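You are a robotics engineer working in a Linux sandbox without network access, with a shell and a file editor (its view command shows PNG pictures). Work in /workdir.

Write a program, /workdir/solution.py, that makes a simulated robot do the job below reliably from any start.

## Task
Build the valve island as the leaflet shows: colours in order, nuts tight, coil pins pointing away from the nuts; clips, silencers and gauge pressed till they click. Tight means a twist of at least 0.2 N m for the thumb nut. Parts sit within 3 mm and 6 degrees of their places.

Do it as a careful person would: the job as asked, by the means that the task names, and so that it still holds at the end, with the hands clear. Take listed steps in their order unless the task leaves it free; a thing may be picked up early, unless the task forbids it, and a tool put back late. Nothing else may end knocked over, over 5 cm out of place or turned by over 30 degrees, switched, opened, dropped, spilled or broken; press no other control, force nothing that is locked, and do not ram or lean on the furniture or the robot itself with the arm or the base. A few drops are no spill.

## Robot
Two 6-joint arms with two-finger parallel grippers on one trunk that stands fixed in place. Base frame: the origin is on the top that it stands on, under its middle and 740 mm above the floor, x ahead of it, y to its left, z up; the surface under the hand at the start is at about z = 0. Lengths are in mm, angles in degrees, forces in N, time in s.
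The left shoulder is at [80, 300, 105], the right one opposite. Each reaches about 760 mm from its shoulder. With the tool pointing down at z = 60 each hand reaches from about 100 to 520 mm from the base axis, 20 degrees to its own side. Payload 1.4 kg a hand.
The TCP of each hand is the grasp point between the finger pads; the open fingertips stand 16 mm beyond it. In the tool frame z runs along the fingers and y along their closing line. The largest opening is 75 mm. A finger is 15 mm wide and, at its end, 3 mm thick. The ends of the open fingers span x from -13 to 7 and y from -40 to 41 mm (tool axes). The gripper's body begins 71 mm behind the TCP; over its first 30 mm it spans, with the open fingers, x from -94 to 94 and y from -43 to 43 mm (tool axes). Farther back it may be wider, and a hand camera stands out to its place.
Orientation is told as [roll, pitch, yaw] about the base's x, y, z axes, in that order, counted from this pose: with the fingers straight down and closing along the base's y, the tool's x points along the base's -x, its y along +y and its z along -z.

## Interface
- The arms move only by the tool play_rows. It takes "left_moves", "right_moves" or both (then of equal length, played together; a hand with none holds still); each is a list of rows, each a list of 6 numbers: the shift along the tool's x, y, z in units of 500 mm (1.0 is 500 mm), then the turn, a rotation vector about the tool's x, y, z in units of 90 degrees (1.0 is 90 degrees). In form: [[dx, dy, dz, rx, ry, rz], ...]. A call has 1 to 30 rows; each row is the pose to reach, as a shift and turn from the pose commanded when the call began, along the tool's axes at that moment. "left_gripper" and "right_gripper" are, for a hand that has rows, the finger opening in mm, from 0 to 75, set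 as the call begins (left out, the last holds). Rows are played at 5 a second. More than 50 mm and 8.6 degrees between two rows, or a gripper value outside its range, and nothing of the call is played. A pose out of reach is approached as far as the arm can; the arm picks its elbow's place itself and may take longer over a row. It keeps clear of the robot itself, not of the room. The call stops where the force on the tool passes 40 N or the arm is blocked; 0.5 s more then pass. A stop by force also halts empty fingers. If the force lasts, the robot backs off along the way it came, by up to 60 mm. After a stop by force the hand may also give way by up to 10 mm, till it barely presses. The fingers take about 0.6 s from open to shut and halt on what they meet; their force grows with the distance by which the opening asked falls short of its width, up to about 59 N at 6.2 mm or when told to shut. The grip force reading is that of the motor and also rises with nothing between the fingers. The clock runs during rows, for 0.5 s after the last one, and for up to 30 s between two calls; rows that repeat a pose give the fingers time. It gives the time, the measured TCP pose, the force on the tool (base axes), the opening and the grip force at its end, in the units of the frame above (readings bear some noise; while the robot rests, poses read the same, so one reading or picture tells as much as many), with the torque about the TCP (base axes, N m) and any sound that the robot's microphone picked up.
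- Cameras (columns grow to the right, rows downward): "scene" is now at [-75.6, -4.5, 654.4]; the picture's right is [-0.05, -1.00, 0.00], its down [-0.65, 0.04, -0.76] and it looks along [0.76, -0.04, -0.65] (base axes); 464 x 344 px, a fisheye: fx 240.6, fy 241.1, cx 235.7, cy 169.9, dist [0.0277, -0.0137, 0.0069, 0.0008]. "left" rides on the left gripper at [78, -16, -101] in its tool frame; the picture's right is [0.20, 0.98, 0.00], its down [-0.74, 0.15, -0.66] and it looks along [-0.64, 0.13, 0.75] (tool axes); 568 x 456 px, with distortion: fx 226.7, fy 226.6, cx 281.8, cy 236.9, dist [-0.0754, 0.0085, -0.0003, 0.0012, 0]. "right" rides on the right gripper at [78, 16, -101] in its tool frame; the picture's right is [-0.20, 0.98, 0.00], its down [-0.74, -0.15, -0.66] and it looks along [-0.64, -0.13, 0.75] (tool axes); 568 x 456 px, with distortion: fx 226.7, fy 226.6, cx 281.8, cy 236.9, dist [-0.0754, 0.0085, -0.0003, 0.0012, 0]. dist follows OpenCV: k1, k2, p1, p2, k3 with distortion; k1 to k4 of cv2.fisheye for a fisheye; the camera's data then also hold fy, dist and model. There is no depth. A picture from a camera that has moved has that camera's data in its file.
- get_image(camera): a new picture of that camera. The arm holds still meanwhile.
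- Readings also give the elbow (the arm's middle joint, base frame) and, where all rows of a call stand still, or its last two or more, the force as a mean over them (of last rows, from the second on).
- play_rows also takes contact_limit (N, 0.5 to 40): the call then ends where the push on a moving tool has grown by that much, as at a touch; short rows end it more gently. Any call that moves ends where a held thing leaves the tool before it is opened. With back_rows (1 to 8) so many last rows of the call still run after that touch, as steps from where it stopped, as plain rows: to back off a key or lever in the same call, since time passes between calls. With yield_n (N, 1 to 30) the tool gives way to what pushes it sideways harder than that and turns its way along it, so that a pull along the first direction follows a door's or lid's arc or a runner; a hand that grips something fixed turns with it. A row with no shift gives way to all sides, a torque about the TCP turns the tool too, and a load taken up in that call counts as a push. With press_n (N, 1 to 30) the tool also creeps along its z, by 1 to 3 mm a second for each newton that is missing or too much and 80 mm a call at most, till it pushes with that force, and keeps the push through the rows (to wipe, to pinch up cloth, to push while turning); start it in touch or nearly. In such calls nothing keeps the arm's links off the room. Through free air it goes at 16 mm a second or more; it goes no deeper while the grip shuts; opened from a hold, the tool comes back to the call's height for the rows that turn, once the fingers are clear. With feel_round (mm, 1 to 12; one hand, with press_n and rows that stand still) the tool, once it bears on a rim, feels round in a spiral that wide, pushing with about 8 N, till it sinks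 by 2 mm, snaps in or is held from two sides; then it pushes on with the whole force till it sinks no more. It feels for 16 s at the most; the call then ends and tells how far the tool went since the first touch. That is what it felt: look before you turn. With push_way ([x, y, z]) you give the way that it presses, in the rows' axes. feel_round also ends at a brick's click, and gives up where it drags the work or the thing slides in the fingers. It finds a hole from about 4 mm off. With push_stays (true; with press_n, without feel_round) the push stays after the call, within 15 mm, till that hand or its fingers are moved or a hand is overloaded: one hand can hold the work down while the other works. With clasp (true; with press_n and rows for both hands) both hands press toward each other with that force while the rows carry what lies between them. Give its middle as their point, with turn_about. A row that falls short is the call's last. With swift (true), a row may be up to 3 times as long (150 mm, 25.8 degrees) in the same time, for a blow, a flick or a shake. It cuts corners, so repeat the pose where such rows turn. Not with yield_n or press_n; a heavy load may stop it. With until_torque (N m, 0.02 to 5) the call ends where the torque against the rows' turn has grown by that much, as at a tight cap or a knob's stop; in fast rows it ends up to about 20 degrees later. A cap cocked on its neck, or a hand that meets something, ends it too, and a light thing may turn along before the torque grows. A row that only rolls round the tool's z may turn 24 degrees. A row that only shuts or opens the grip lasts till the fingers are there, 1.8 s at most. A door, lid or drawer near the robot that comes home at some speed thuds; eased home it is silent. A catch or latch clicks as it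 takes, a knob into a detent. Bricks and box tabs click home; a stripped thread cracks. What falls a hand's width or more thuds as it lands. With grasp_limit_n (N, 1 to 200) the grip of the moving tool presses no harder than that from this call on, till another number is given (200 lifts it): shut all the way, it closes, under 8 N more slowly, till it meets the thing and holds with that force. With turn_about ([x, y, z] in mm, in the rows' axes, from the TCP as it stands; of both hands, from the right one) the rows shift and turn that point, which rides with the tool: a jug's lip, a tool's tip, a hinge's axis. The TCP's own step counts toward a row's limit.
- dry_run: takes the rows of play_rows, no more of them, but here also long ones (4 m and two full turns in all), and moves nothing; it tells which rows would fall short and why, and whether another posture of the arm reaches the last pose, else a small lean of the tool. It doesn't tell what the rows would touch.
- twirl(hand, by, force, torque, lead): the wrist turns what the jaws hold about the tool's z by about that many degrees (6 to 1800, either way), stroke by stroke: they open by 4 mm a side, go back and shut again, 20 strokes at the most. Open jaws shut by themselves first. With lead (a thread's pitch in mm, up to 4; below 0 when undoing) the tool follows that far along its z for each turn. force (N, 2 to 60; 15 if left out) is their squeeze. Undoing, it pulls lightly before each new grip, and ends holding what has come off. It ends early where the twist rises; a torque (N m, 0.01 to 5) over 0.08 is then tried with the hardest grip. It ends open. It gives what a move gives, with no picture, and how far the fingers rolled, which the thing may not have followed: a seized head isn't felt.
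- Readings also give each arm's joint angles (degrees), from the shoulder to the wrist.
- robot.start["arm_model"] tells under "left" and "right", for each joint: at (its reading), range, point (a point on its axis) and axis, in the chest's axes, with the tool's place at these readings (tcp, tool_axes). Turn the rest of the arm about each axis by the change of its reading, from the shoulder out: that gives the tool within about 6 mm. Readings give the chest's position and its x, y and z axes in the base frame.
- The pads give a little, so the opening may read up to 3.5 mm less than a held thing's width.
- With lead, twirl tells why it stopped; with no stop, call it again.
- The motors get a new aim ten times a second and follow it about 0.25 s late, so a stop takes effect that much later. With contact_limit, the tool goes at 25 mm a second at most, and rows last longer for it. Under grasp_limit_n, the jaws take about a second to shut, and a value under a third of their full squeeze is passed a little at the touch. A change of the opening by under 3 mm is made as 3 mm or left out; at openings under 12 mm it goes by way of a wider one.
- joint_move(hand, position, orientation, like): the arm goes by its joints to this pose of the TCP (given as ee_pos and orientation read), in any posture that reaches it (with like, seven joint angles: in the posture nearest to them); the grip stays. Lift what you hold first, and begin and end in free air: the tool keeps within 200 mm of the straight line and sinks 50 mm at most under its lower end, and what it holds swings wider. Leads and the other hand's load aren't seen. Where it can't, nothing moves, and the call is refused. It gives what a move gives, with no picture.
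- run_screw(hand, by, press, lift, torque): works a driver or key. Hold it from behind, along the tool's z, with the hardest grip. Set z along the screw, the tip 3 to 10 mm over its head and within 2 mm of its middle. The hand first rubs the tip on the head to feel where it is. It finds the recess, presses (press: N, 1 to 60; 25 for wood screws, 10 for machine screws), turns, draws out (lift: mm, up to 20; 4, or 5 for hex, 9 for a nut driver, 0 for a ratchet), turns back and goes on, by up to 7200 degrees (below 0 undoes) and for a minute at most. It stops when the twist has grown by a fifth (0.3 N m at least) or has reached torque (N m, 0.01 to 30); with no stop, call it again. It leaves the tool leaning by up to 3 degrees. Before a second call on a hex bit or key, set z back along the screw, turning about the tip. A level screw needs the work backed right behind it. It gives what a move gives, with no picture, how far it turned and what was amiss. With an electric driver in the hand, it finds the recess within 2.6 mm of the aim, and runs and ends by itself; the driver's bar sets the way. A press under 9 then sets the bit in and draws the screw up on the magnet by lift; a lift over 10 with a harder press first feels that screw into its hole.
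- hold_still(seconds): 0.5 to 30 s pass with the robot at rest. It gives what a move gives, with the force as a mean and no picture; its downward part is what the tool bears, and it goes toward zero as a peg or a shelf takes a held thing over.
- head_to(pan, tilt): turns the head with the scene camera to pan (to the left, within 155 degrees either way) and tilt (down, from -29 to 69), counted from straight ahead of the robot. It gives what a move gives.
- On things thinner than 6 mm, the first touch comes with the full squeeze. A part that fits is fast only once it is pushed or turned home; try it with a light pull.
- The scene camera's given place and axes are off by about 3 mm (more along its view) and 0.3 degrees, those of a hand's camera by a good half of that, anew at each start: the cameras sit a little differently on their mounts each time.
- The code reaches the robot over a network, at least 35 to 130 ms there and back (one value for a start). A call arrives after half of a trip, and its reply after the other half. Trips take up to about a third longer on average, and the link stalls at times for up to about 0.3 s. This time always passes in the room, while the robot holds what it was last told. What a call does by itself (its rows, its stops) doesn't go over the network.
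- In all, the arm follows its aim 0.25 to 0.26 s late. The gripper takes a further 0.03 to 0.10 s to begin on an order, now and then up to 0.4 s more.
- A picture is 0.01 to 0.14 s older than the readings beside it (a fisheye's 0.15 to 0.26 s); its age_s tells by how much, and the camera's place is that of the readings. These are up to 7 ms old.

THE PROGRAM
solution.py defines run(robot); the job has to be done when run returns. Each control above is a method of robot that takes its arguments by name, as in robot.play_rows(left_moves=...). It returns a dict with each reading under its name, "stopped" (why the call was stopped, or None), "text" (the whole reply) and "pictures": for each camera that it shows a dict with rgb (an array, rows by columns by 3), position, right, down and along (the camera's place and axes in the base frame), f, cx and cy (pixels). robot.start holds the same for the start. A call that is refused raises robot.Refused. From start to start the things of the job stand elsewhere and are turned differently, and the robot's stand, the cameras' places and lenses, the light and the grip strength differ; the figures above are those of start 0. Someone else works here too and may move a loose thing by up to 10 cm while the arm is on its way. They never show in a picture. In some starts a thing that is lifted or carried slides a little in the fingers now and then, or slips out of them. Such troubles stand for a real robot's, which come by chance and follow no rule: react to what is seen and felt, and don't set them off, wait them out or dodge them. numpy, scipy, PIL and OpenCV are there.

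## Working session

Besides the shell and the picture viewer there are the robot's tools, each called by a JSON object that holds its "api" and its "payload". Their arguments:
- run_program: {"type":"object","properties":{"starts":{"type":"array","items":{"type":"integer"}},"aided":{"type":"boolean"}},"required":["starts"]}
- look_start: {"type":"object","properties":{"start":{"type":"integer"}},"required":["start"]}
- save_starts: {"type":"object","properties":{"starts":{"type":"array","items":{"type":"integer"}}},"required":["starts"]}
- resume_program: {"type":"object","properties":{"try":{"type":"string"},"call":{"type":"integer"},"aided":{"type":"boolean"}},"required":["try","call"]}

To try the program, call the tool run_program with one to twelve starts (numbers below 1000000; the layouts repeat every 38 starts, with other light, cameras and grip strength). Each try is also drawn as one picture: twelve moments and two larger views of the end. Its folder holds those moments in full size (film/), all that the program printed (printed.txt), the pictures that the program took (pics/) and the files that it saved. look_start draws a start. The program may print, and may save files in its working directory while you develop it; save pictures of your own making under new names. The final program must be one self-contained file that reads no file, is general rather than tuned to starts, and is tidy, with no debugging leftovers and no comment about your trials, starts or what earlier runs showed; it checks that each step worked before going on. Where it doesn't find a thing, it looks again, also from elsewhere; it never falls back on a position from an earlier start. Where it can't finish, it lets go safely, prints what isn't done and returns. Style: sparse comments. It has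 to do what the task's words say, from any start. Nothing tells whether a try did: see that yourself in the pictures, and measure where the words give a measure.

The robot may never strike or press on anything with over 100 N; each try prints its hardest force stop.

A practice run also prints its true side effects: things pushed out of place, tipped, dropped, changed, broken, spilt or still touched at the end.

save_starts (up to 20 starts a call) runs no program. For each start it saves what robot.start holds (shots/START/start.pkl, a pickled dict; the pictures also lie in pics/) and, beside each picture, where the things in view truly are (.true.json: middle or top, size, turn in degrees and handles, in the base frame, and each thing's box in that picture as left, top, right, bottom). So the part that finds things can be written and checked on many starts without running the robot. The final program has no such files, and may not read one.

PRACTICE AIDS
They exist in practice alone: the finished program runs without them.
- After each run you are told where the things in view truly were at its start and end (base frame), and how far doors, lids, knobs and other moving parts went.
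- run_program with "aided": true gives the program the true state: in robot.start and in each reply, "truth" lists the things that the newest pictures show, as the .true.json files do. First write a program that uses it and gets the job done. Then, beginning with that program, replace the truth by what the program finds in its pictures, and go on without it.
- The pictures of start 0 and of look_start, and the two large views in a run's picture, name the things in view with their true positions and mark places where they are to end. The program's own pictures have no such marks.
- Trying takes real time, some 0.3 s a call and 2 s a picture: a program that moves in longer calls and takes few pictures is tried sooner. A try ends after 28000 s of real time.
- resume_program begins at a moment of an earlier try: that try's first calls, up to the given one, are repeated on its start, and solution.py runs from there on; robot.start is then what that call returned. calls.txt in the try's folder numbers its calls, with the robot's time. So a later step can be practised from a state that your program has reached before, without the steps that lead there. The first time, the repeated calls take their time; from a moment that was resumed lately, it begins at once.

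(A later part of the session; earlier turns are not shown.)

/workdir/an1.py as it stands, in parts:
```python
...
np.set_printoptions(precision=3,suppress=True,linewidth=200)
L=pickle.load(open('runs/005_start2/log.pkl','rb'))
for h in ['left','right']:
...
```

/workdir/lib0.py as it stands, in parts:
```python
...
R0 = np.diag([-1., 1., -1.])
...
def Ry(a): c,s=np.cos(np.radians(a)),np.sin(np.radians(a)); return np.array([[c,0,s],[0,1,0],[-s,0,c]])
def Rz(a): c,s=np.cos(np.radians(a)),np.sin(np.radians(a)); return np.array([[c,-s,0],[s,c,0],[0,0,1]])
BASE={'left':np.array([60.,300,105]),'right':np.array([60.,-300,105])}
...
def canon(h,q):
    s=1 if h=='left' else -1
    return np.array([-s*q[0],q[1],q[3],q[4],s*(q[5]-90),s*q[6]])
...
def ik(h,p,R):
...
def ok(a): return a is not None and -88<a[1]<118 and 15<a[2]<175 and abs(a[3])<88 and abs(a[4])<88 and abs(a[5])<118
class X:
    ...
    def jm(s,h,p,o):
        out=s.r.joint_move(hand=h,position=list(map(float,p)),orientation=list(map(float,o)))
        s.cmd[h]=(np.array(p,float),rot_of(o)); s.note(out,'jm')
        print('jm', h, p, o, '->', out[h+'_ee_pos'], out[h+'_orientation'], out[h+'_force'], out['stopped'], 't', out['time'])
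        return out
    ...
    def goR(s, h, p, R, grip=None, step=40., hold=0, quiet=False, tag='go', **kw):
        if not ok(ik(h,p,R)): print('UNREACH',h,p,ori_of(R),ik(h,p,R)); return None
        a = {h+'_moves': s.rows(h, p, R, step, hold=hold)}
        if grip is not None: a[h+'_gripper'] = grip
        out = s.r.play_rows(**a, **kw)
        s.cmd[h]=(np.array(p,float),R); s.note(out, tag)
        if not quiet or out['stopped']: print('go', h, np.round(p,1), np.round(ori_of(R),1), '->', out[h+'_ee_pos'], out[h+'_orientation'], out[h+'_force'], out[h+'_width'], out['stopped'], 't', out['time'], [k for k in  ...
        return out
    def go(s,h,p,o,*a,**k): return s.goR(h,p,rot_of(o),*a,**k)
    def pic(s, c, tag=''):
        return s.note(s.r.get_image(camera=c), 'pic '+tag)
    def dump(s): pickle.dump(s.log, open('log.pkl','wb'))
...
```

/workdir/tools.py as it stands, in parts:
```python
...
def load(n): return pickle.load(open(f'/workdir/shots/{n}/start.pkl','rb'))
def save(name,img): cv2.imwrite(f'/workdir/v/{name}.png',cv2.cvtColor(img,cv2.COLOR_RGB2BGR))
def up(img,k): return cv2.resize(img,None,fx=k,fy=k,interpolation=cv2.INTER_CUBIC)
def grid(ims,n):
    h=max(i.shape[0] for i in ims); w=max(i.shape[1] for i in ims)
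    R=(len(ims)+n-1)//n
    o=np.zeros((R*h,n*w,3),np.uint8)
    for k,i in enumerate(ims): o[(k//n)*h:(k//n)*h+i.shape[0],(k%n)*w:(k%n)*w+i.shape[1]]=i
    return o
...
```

View /workdir/v/a.png

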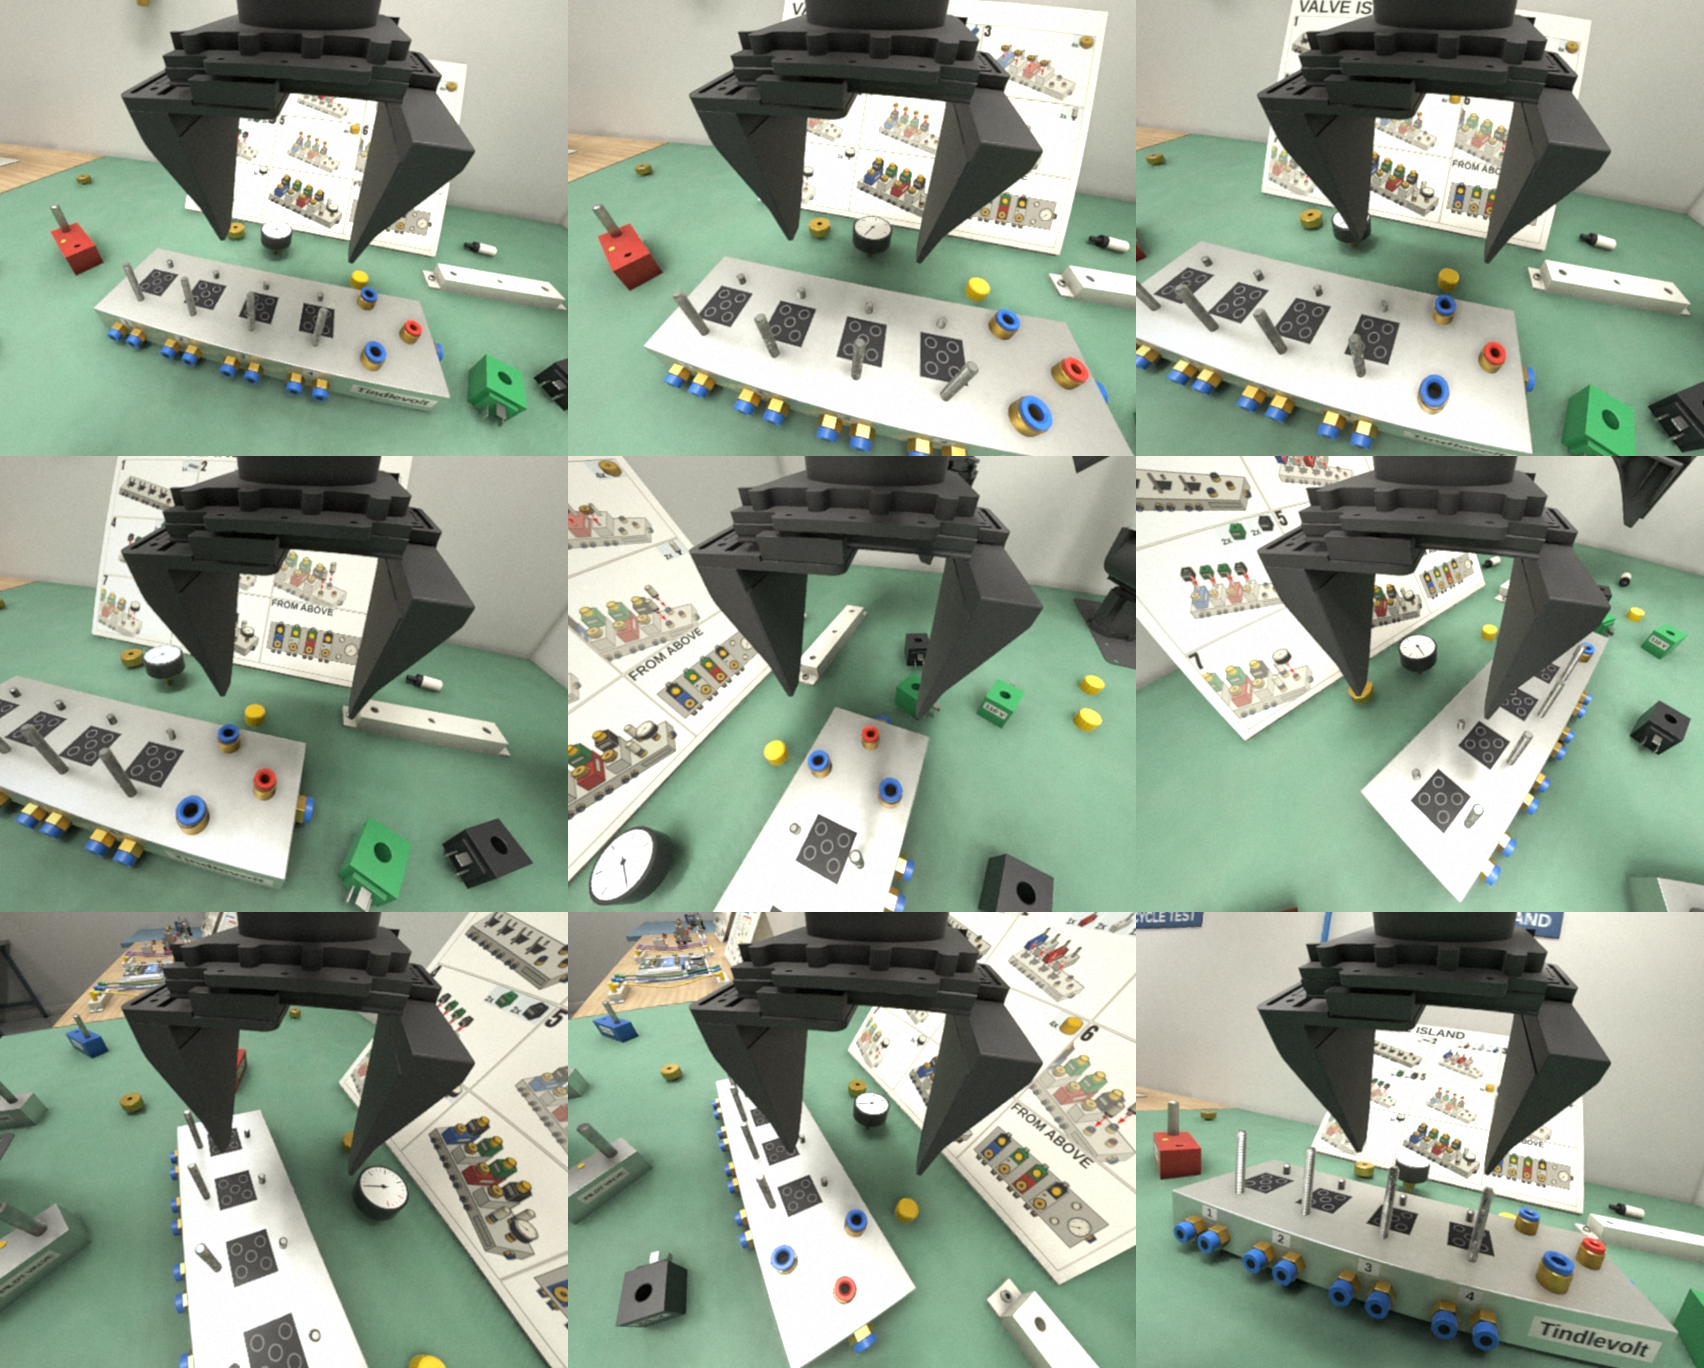

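```bash
cd /workdir; cat > e3.py <<'E'
def run(robot):
    x = X(robot)
    def views(h,c,z,name,vs):
        hd=np.degrees(np.arctan2(c[1]-BASE[h][1],c[0]-60))
        first=True
        for tilt,dy,dz,fw in vs:
            R=Rz(hd+dy)@Ry(tilt)@R0
            p=np.array([c[0],c[1],z+dz])+Rz(hd+dy)@[fw,0,0]
            if not ok(ik(h,p,R)): print('skip',name,tilt,dy); continue
            if first: x.goR(h,[p[0],p[1],125],R,quiet=True); first=False
            x.goR(h,p,R,hold=1,quiet=True); x.pic(h,name)
        x.goR(h,[p[0],p[1],125],R,quiet=True)
    V=[(-10,-95,0,0),(-10,-30,0,10),(-10,30,0,10),(-10,95,0,0),(-40,0,0,0)]
    x.jm('left',[380,300,130],[0,-15,0]); x.jm('right',[380,-300,130],[0,-15,0])
    views('left',(378,428),100,'red',V)
    views('left',(310,515),50,'nut',V[1::3])
    views('left',(178,220),100,'silver',V[:4])
    views('left',(230,98),62,'bcoil',V[:4])
    views('left',(440,175),85,'gauge',[(-20,0,0,0),(-45,20,10,0)])
    x.go('left',[330,200,140],[0,-15,0])
    views('right',(239,-69),62,'gcoil',V)
    views('right',(151,-80),45,'clip',V[1::3])
    views('right',(317,-247),48,'sil',V)
    x.go('right',[300,-200,140],[0,-15,0])
    for g in (60,45,32,20,10,0):
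        x.go('right',[300,-200,140],[0,-15,0],grip=g,hold=3); x.pic('right','fing')
        x.go('left',[330,200,140],[0,-15,0],grip=g,hold=3); x.pic('left','fing')
    x.go('right',[260,-90,130],[0,0,0],grip=75)
    x.go('left',[260,130,170],[0,-15,-60],grip=75); x.goR('left',[260,60,190],Rz(-70)@Ry(-40)@R0); x.pic('left','grip')
    x.go('right',[260,-90,130],[0,0,90],grip=30,hold=1); x.pic('left','grip')
    x.go('right',[260,-90,130],[0,0,45],grip=75,hold=1); x.pic('left','grip')
    x.dump()
E
cat lib0.py e3.py > solution.py
```

```text
(no output)
```

{"api": "run_program", "payload": {"starts": [2], "aided": true}}

```text
start 2: the program ran to its end; ended at 130 s after 110 calls; force stops 0; side effects: none; picture: runs/006_start2/film.png
truly, at the start (base frame, mm): blue pilot valve middle [141.0, 606.0, 35.0], turned -52.0 degrees; black valve coil middle [230.0, 98.0, 15.0], turned 82.0 degrees; silver pilot valve middle [178.0, 220.0, 35.0], turned 31.0 degrees; green valve coil middle [320.0, -41.0, 15.0], turned 155.0 degrees; red pilot valve middle [378.0, 428.0, 35.0], turned 65.0 degrees; green valve coil middle [239.0, -69.0, 15.0], turned -112.0 degrees; silver pilot valve middle [82.0, 425.0, 35.0], turned -7.0 degrees; black valve coil middle [340.0, -117.0, 15.0], turned 111.0 degrees; coil clip middle [151.0, -80.0, 7.0], turned 46.0 degrees; thumb nut middle [310.0, 515.0, 9.0], turned -162.0 degrees; coil clip middle [133.0, -138.0, 7.0], turned 131.0 degrees; thumb nut middle [481.0, 246.0, 9.0], turned 85.0 degrees; thumb nut middle [562.0, 635.0, 9.0], turned 11.0 degrees; coil clip middle [433.0, 65.0, 7.0], turned 167.0 degrees; plug-in silencer middle [554.0, -143.0, 9.0], turned -15.0 degrees; plug-in silencer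 middle [317.0, -247.0, 9.0], turned -1.0 degrees
truly, at the end (base frame, mm): blue pilot valve middle [141.0, 606.0, 35.0], turned -52.0 degrees; black valve coil middle [230.0, 98.0, 15.0], turned 82.0 degrees; silver pilot valve middle [178.0, 220.0, 35.0], turned 31.0 degrees; green valve coil middle [320.0, -41.0, 15.0], turned 155.0 degrees; red pilot valve middle [378.0, 428.0, 35.0], turned 65.0 degrees; green valve coil middle [239.0, -69.0, 15.0], turned -112.0 degrees; silver pilot valve middle [82.0, 425.0, 35.0], turned -7.0 degrees; black valve coil middle [340.0, -117.0, 15.0], turned 111.0 degrees; thumb nut middle [242.0, 396.0, 9.0], turned 79.0 degrees; coil clip middle [151.0, -80.0, 7.0], turned 46.0 degrees; thumb nut middle [310.0, 515.0, 9.0], turned -162.0 degrees; coil clip middle [133.0, -138.0, 7.0], turned 131.0 degrees; thumb nut middle [481.0, 246.0, 9.0], turned 85.0 degrees; coil clip middle [281.0, -128.0, 7.0], turned 53.0 degrees; thumb nut middle [562.0, 635.0, 9.0], turned 11.0 degrees; coil clip middle [433.0, 65.0, 7.0], turned 167.0 degrees
.3] 74.9 None t 56.0 []
go right [151. -80.  45.] [  0.  -40.   67.5] -> [153.2, -89.3, 35.5] [0.5, -32.9, 60.4] [1.4, -0.7, -4.2] 74.9 stopped in row 8 (right hand): the arm was blocked (upper arm on something outside); the commanded pose is now the measured one t 77.8 []
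go right [ 300 -200  140] [  0. -15.   0.] -> [299.8, -216.6, 136.7] [-5.7, -13.3, -4.5] [-4.9, -3.5, -4.8] 74.9 None t 100.1 []
go right [ 300 -200  140] [  0. -15.   0.] -> [293.1, -218.2, 137.2] [-6.1, -11.9, -5.7] [-4.4, -4.5, -4.3] 60.1 None t 101.7 []
go left [330 200 140] [  0. -15.   0.] -> [198.4, 351.6, 135.3] [0.4, -15.3, 42.1] [0.5, -1.2, 0.2] 60.1 None t 103.4 []
go right [ 300 -200  140] [  0. -15.   0.] -> [293.4, -218.0, 137.5] [-6.1, -11.9, -5.7] [-5.2, -3.7, -4.4] 44.9 None t 105.1 []
go left [330 200 140] [  0. -15.   0.] -> [198.4, 351.6, 135.3] [0.4, -15.3, 42.1] [-0.3, 0.2, -0.7] 44.9 None t 106.8 []
go right [ 300 -200  140] [  0. -15.   0.] -> [293.7, -217.8, 137.7] [-6.1, -12.0, -5.8] [-5.3, -2.8, -4.3] 32.0 None t 108.5 []
go left [330 200 140] [  0. -15.   0.] -> [198.4, 351.5, 135.3] [0.4, -15.3, 42.1] [0.9, -0.1, 0.2] 32.0 None t 110.0 []
go right [ 300 -200  140] [  0. -15.   0.] -> [294.1, -217.7, 137.1] [-6.2, -11.8, -5.7] [-5.4, -3.6, -5.0] 20.1 None t 111.5 []
go left [330 200 140] [  0. -15.   0.] -> [198.4, 351.5, 135.3] [0.4, -15.3, 42.1] [-0.6, 0.3, 0.1] 20.1 None t 113.0 []
go right [ 300 -200  140] [  0. -15.   0.] -> [294.3, -217.5, 137.4] [-6.1, -11.9, -5.8] [-3.6, -2.7, -3.4] 9.9 None t 114.5 []
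go left [330 200 140] [  0. -15.   0.] -> [198.4, 351.5, 135.3] [0.4, -15.3, 42.1] [0.3, -0.2, 0.0] 9.9 None t 116.0 []
go right [ 300 -200  140] [  0. -15.   0.] -> [294.4, -217.4, 137.6] [-6.1, -11.9, -5.8] [-4.0, -2.6, -4.3] 0.0 None t 117.5 []
go left [330 200 140] [  0. -15.   0.] -> [198.4, 351.5, 135.3] [0.4, -15.3, 42.0] [0.6, 0.5, 0.0] 0.0 None t 119.0 []
go right [260 -90 130] [0. 0. 0.] -> [271.7, -109.4, 115.3] [-6.0, 1.5, -5.7] [-6.4, -3.6, -5.0] 74.9 None t 120.3 []
go left [260 130 170] [  0. -15. -60.] -> [194.0, 254.7, 160.7] [1.1, -15.3, -16.3] [-2.3, 2.3, -6.3] 74.9 None t 122.7 []
go left [260  60 190] [  0. -40. -70.] -> [233.9, 201.2, 183.9] [-1.3, -37.9, -26.6] [3.5, 0.7, 4.3] 74.9 None t 124.1 []
go right [260 -90 130] [ 0.  0. 90.] -> [272.0, -101.2, 119.2] [2.1, 5.8, 81.1] [5.1, 4.9, 3.3] 30.4 None t 127.6 []
go right [260 -90 130] [ 0.  0. 45.] -> [266.0, -103.5, 120.8] [-1.9, 5.9, 39.1] [-7.7, -7.2, -5.0] 74.9 None t 129.9 []
```

```bash
cd /workdir; python3 -c "
from tools import *
L=pickle.load(open('runs/006_start2/log.pkl','rb'))
ims=[]
for k,(t,o,c) in enumerate(L):
    if t.startswith('pic') and t not in ('pic fing','pic grip'):
        im=list(o['pictures'].values())[0]['rgb'][::-1,::-1]
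        im=up(np.ascontiguousarray(im[230:420,190:380]),1.6)
        cv2.putText(im,f'{k} {t[4:]}',(3,15),0,.5,(255,255,255)); ims.append(im)
save('a',grid(ims,6))
save('b',grid([list(o['pictures'].values())[0]['rgb'][::-1,::-1] for t,o,c in L if t=='pic grip']+[list(o['pictures'].values())[0]['rgb'][::-1,::-1] for t,o,c in L if t=='pic fing'][4::3],3))
"
```

```text
(no output)
```

View /workdir/v/a.png

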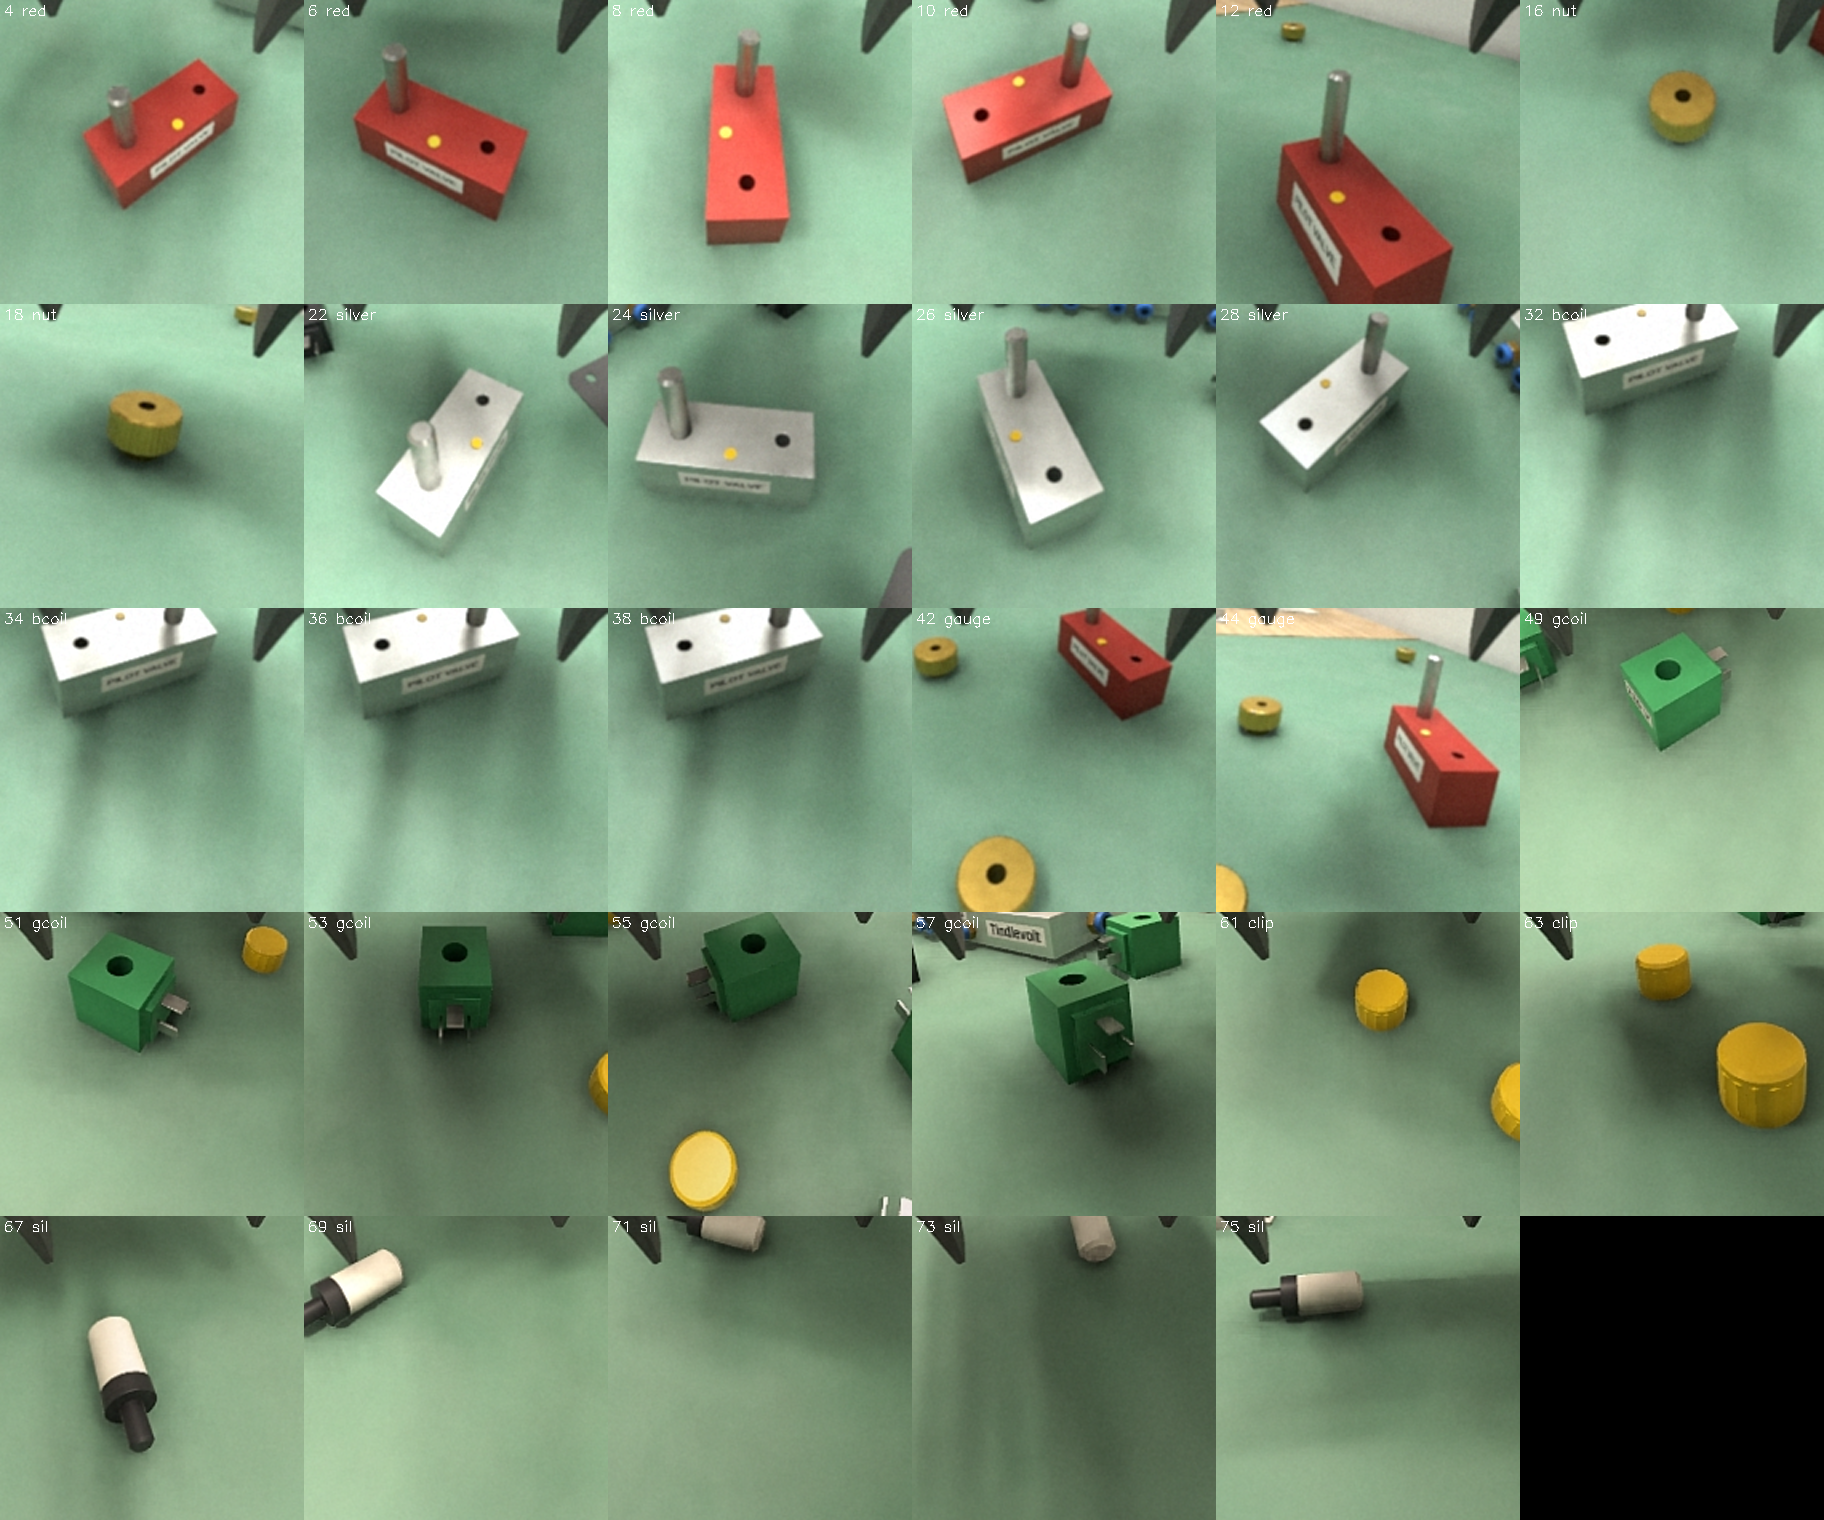

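View /workdir/v/b.png

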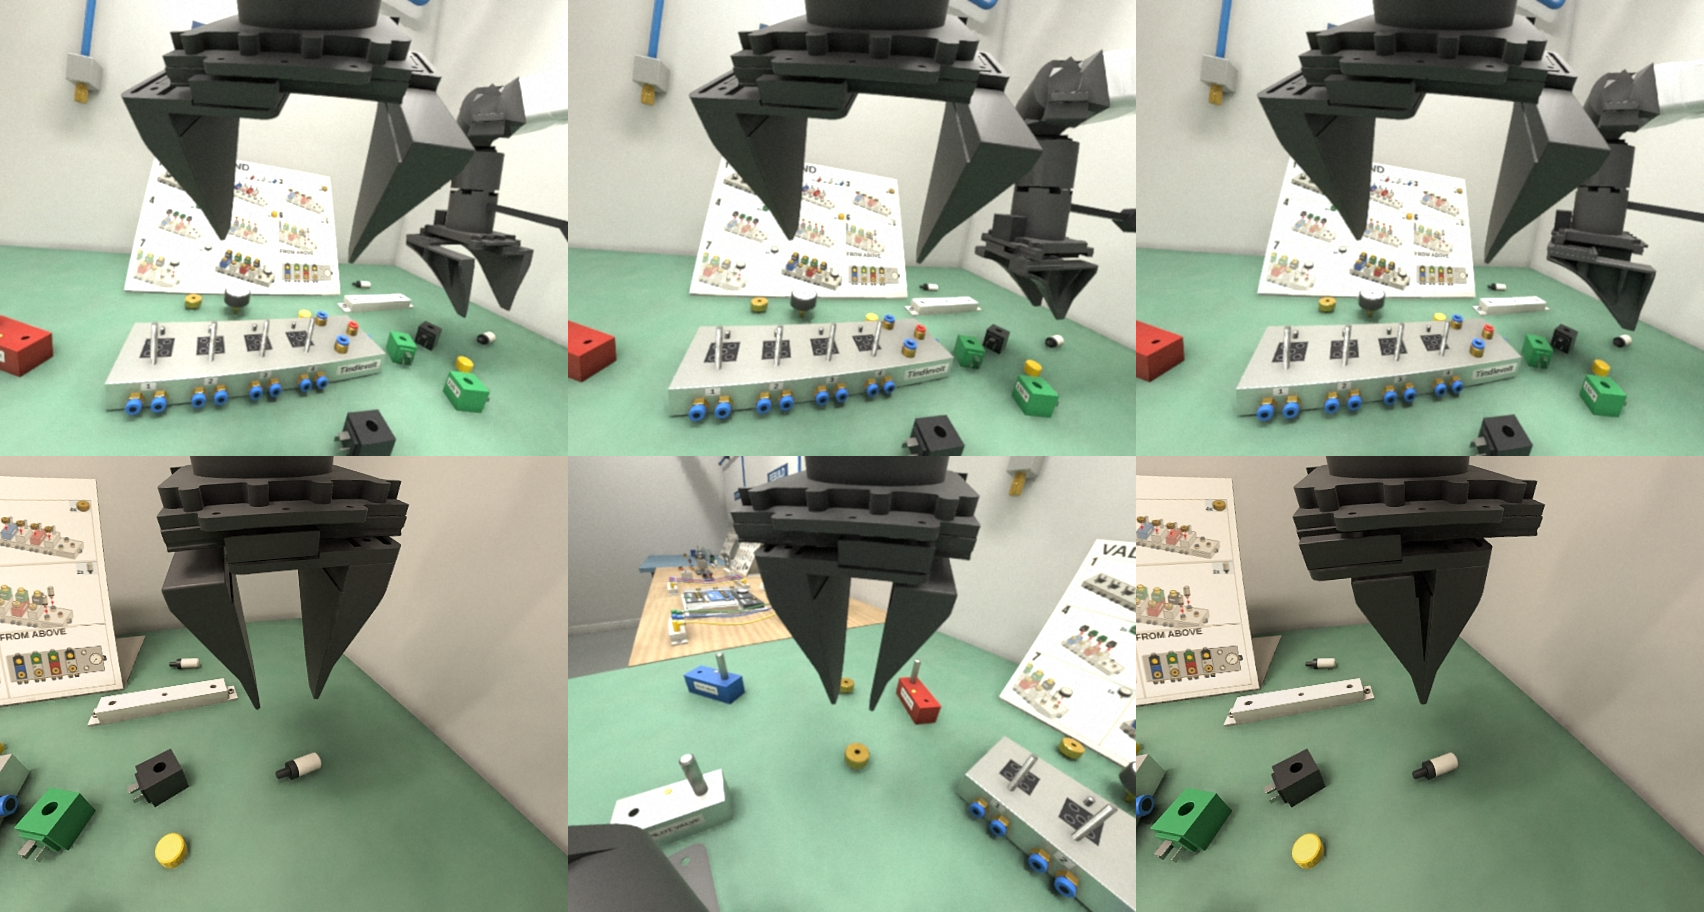

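```bash
cd /workdir; head -8 runs/006_start2/printed.txt | cut -c1-260; python3 -c "
from tools import *
from lib0 import *
np.set_printoptions(precision=1,suppress=True,linewidth=200)
L=pickle.load(open('runs/006_start2/log.pkl','rb'))
for k,(t,o,c) in enumerate(L):
    if t=='go' and (26<k<34 or 57<k<66):
        h='left' if k<45 else 'right'
        print(k,ik(h,*c[h]),canon(h,o[h+'_joint angles']),[(a,o[a]) for a in o if 'reach' in a or 'short' in a])
"
```

```text
jm left [380, 300, 130] [0, -15, 0] -> [374.3, 294.3, 132.4] [-1.0, -12.8, 0.5] [6.0, -0.8, 4.2] None t 1.1
jm right [380, -300, 130] [0, -15, 0] -> [372.6, -294.2, 132.0] [1.2, -12.4, -0.3] [5.2, 1.0, 4.4] None t 2.1
go left [330 200 140] [  0. -15.   0.] -> [201.8, 354.2, 133.9] [0.3, -16.4, 42.2] [-3.5, -3.9, -6.3] 74.9 None t 56.0 []
go right [151. -80.  45.] [  0.  -40.   67.5] -> [153.2, -89.3, 35.5] [0.5, -32.9, 60.4] [1.4, -0.7, -4.2] 74.9 stopped in row 8 (right hand): the arm was blocked (upper arm on something outside); the commanded pose is now the measured one t 77.8 []
go right [ 300 -200  140] [  0. -15.   0.] -> [299.8, -216.6, 136.7] [-5.7, -13.3, -4.5] [-4.9, -3.5, -4.8] 74.9 None t 100.1 []
go right [ 300 -200  140] [  0. -15.   0.] -> [293.1, -218.2, 137.2] [-6.1, -11.9, -5.7] [-4.4, -4.5, -4.3] 60.1 None t 101.7 []
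go left [330 200 140] [  0. -15.   0.] -> [198.4, 351.6, 135.3] [0.4, -15.3, 42.1] [0.5, -1.2, 0.2] 60.1 None t 103.4 []
go right [ 300 -200  140] [  0. -15.   0.] -> [293.4, -218.0, 137.5] [-6.1, -11.9, -5.7] [-5.2, -3.7, -4.4] 44.9 None t 105.1 []
27 [-28.3 -29.5 130.9  78.5  10.   89.2] [-28.5 -29.3 130.4  77.5   9.1  87.9] []
29 [-28.3 -29.  124.9  84.   10.   89.2] [-28.3 -29.1 125.4  82.2   9.1  88.3] []
30 [-53.1  -1.9 105.3  76.9 -10.  -91.9] [-32.4 -25.6 124.3  85.8   9.2 116.1] [('left hand out of reach, approached as far as the arm can', 'row 4 (row 4: joint 4, 6 at its end (1 is at the shoulder); short by 3.0 mm and 3.0 degrees)')]
31 [-53.1  -0.2 118.1  62.4 -10.  -91.9] [-32.7 -25.  136.3  73.4   9.2 116.6] []
33 [-52.4   2.1 116.   53.1  -4.6 -27.2] [-32.4 -25.  136.3  73.1   9.1 116.7] [('left hand out of reach, approached as far as the arm can', 'row 1 (row 1: joint 6 at its end (1 is at the shoulder); short by 2.0 mm and 6.0 degrees)')]
58 [ 52.2 -22.4 128.8  33.6   0.    0. ] [ 52.  -22.2 129.8  30.3   0.8   0.7] []
59 [ 64.8  -5.2 108.6  67.7  -4.6 -26.9] [ 64.9  -6.2 110.1  65.3  -4.6 -25.5] []
60 [ 64.8  -2.5 124.5  49.   -4.6 -26.9] [ 64.7  -3.1 123.9  50.5  -4.6 -26.7] []
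62 [ 67.5 -33.5 152.8  20.6   0.    0. ] [ 67.3 -27.8 149.4  25.6  -3.2  -5.8] []
64 [ 67.5 -35.8 135.4  40.4   0.    0. ] [ 66.7 -27.3 131.1  42.   -2.9  -5.5] []
65 [  8.5  -2.2 105.6  76.9 -10.  -91.9] [  8.5  -2.2 105.6  82.2 -15.6 -97.7] []
```

```bash
cd /workdir; cat > cam0.py <<'E'
import numpy as np, cv2
class Cam:
    def __init__(s,pic):
        s.rgb=pic['rgb']; s.p=np.array(pic['position'],float)
        M=np.array([pic['right'],pic['down'],pic['along']],float).T
        u,_,vt=np.linalg.svd(M); s.R=u@vt
        s.K=np.array([[pic['f'],0,pic['cx']],[0,pic.get('fy',pic['f']),pic['cy']],[0,0,1.]])
        s.d=np.array(pic['dist'],float); s.fish=pic['model']=='fisheye'
    def pix(s,X):
        X=np.asarray(X,float); z=np.maximum(X[...,2],1e-3); x=X[...,0]/z; y=X[...,1]/z; r2=x*x+y*y; d=s.d
        if s.fish:
            rr=np.hypot(X[...,0],X[...,1])+1e-9; t=np.arctan2(rr,X[...,2]); t2=t*t
            k=t*(1+t2*(d[0]+t2*(d[1]+t2*(d[2]+t2*d[3]))))/rr; u,v=X[...,0]*k,X[...,1]*k
        else:
            k=1+r2*(d[0]+r2*(d[1]+r2*d[4])); u=x*k+2*d[2]*x*y+d[3]*(r2+2*x*x); v=y*k+d[2]*(r2+2*y*y)+2*d[3]*x*y
        return np.stack([u*s.K[0,0]+s.K[0,2],v*s.K[1,1]+s.K[1,2]],-1)
    def proj(s,P): return s.pix((np.asarray(P,float)-s.p)@s.R)
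    def rayc(s,uv):
        uv=np.asarray(uv,float).reshape(-1,1,2)
        if s.fish: n=cv2.fisheye.undistortPoints(uv,s.K,s.d)
        else: n=cv2.undistortPointsIter(uv,s.K,s.d,None,None,(3,30,1e-7))
        return np.c_[n[:,0],np.ones(len(n))]
    def floor(s,uv,z=0):
        d=s.rayc(uv)@s.R.T; return s.p+d*((z-s.p[2])/d[:,2])[:,None]
    def ortho(s,x0,x1,y0,y1,res,z=0):
        X,Y=np.meshgrid(np.arange(x1,x0,-res),np.arange(y1,y0,-res),indexing='ij')
        uv=s.proj(np.stack([X,Y,np.full_like(X,z,dtype=float)],-1)).astype(np.float32)
        return cv2.remap(s.rgb,uv[...,0],uv[...,1],cv2.INTER_LINEAR)
E
python3 -c "
from tools import *
from cam0 import *
ims=[]
for i in [0,2,8,12,13,20,22,26,28,32,34,36]:
    c=Cam(load(i)['pictures']['scene']); im=c.ortho(-200,900,-1000,900,3.2)
    for x in range(-200,900,200): cv2.line(im,(0,int((900-x)/3.2)),(10,int((900-x)/3.2)),(255,255,0))
    for y in range(-1000,900,200): cv2.line(im,(int((900-y)/3.2),0),(int((900-y)/3.2),10),(255,255,0))
    cv2.putText(im,str(i),(12,30),0,.7,(255,0,0),2)
    ims.append(im)
save('a',grid(ims,3))
"
```

```text
(no output)
```

View /workdir/v/a.png

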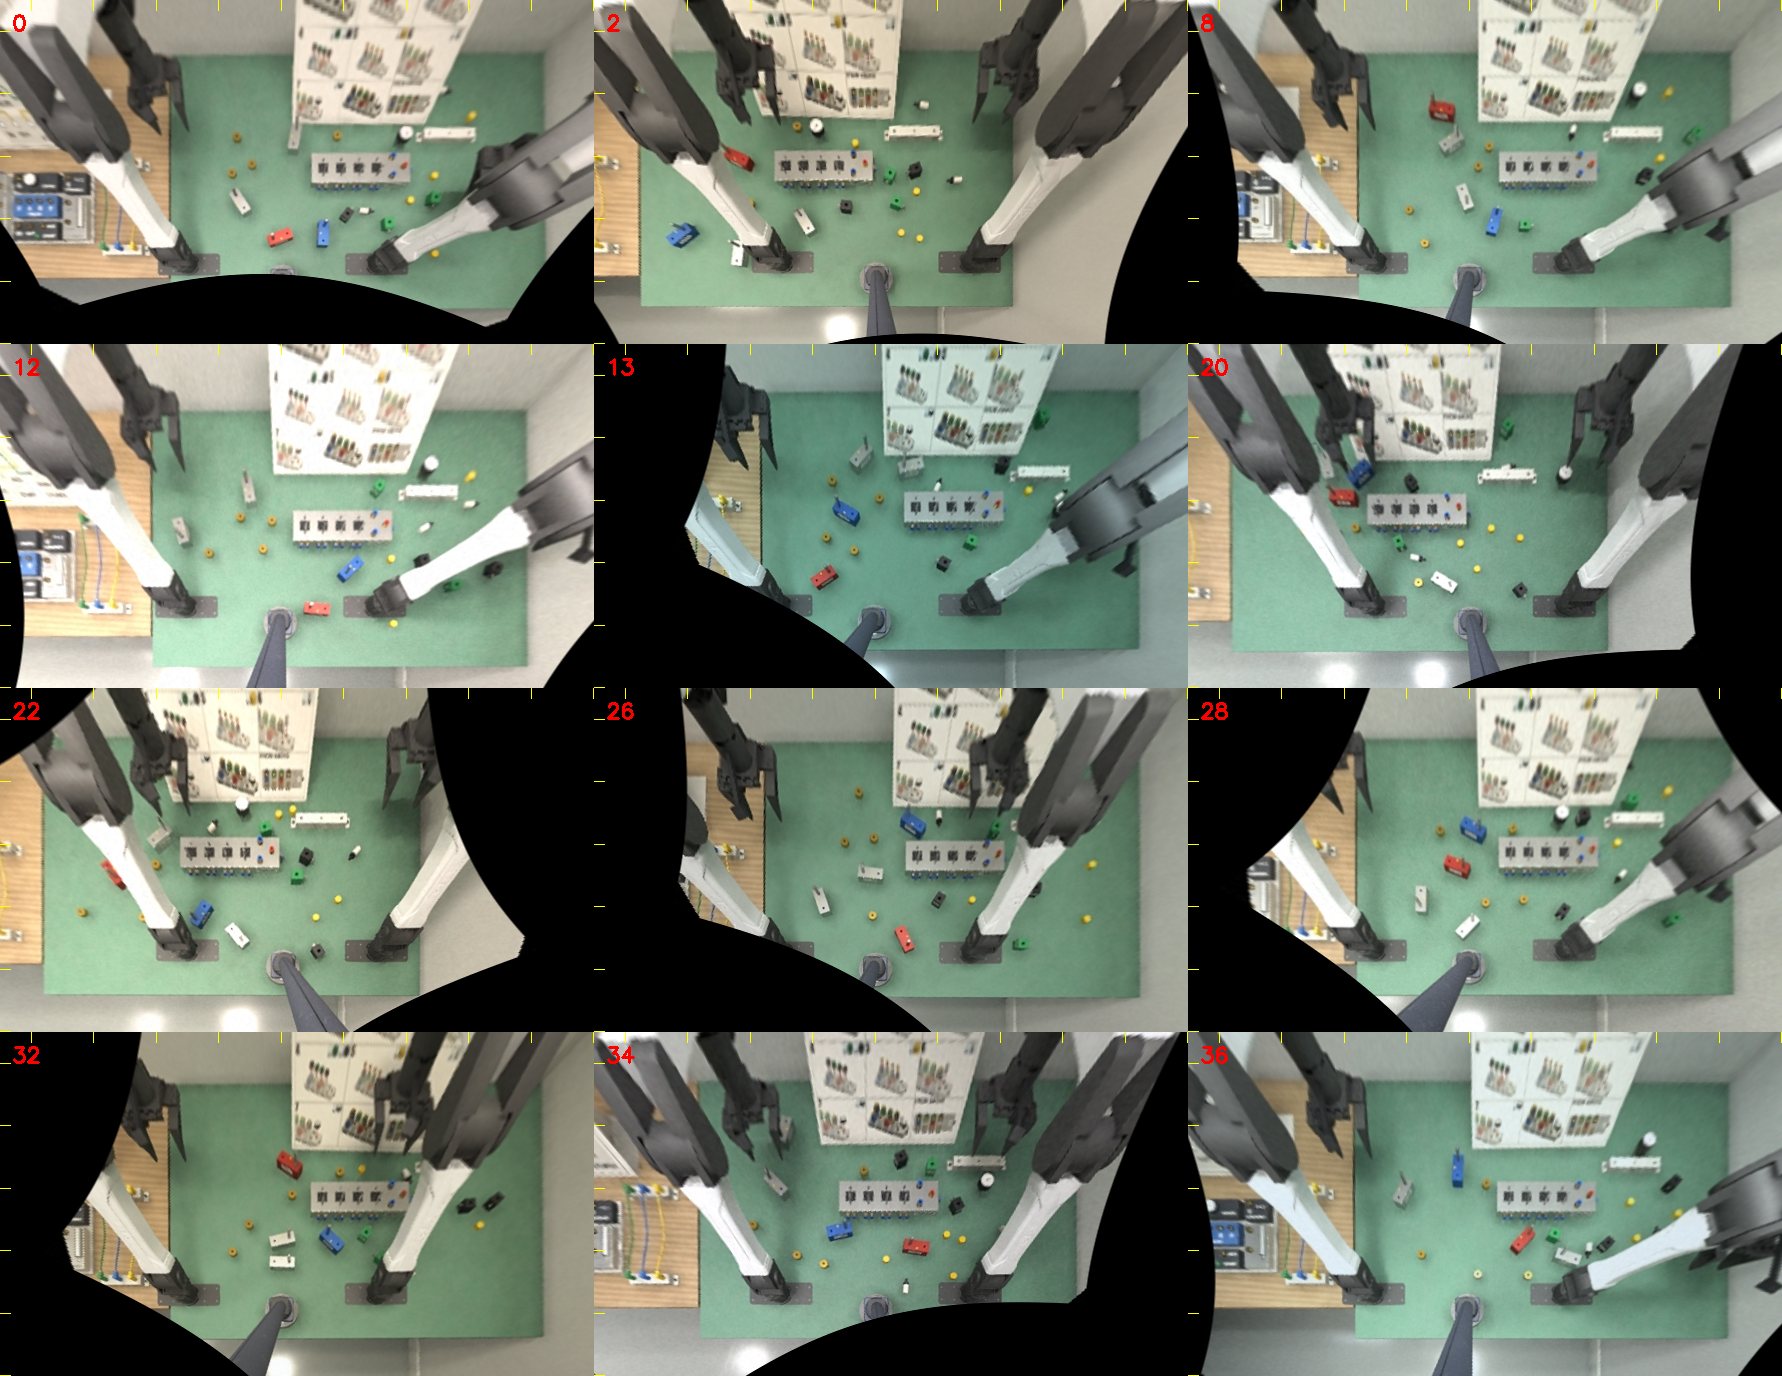

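```bash
cd /workdir; cat > an2.py <<'E'
from tools import *
from cam0 import *
from scipy.optimize import least_squares
from scipy.spatial.transform import Rotation as Rot
np.set_printoptions(precision=2,suppress=True,linewidth=200)
L=pickle.load(open('runs/005_start2/log.pkl','rb'))
P=[o['pictures']['left'] for t,o,c in L if t=='pic man']
c=Cam(P[0])
uv=np.array([(160,248),(95,309),(449,391),(421,300)],float); uv=[567,455]-uv
print(c.floor(uv,30))
W=np.array([[45,150,30],[-45,150,30],[-45,-150,30],[45,-150,30.]])
okk,rv,tv=cv2.solvePnP(W,uv,c.K,c.d,flags=cv2.SOLVEPNP_IPPE)
R=cv2.Rodrigues(rv)[0]; print('dR',Rot.from_matrix(R.T@c.R.T).as_rotvec(degrees=True),c.p); c.R=R.T; c.p=(-R.T@tv).ravel(); print(c.p, c.proj(W)-uv)
im=c.ortho(-70,70,-170,170,0.2,30)
for y in range(-160,170,10):
    u=int((170-y)/.2); cv2.line(im,(u,0),(u,12),(255,0,0)); 
    if y%20==0: cv2.putText(im,str(y),(u-12,25),0,.4,(255,0,0))
for x in range(-60,70,10):
    v=int((70-x)/.2); cv2.line(im,(0,v),(12,v),(255,0,0)); cv2.putText(im,str(x),(14,v+4),0,.4,(255,0,0))
save('a',grid([im,up(np.ascontiguousarray(P[8]['rgb'][::-1,::-1][200:456]),3)],1))
E
python3 an2.py
```

```text
[[388.4  315.4   30.  ]
 [300.22 322.68  30.  ]
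 [302.24  19.62  30.  ]
 [383.33  21.35  30.  ]]
dR [ 0.62 -4.84  0.75] [225.6 134.  217.9]
[-134.22  -41.12  207.42] [[ 0.73 -1.23]
 [-1.28  2.26]
 [-1.55 -3.41]
 [ 1.68  1.94]]
```

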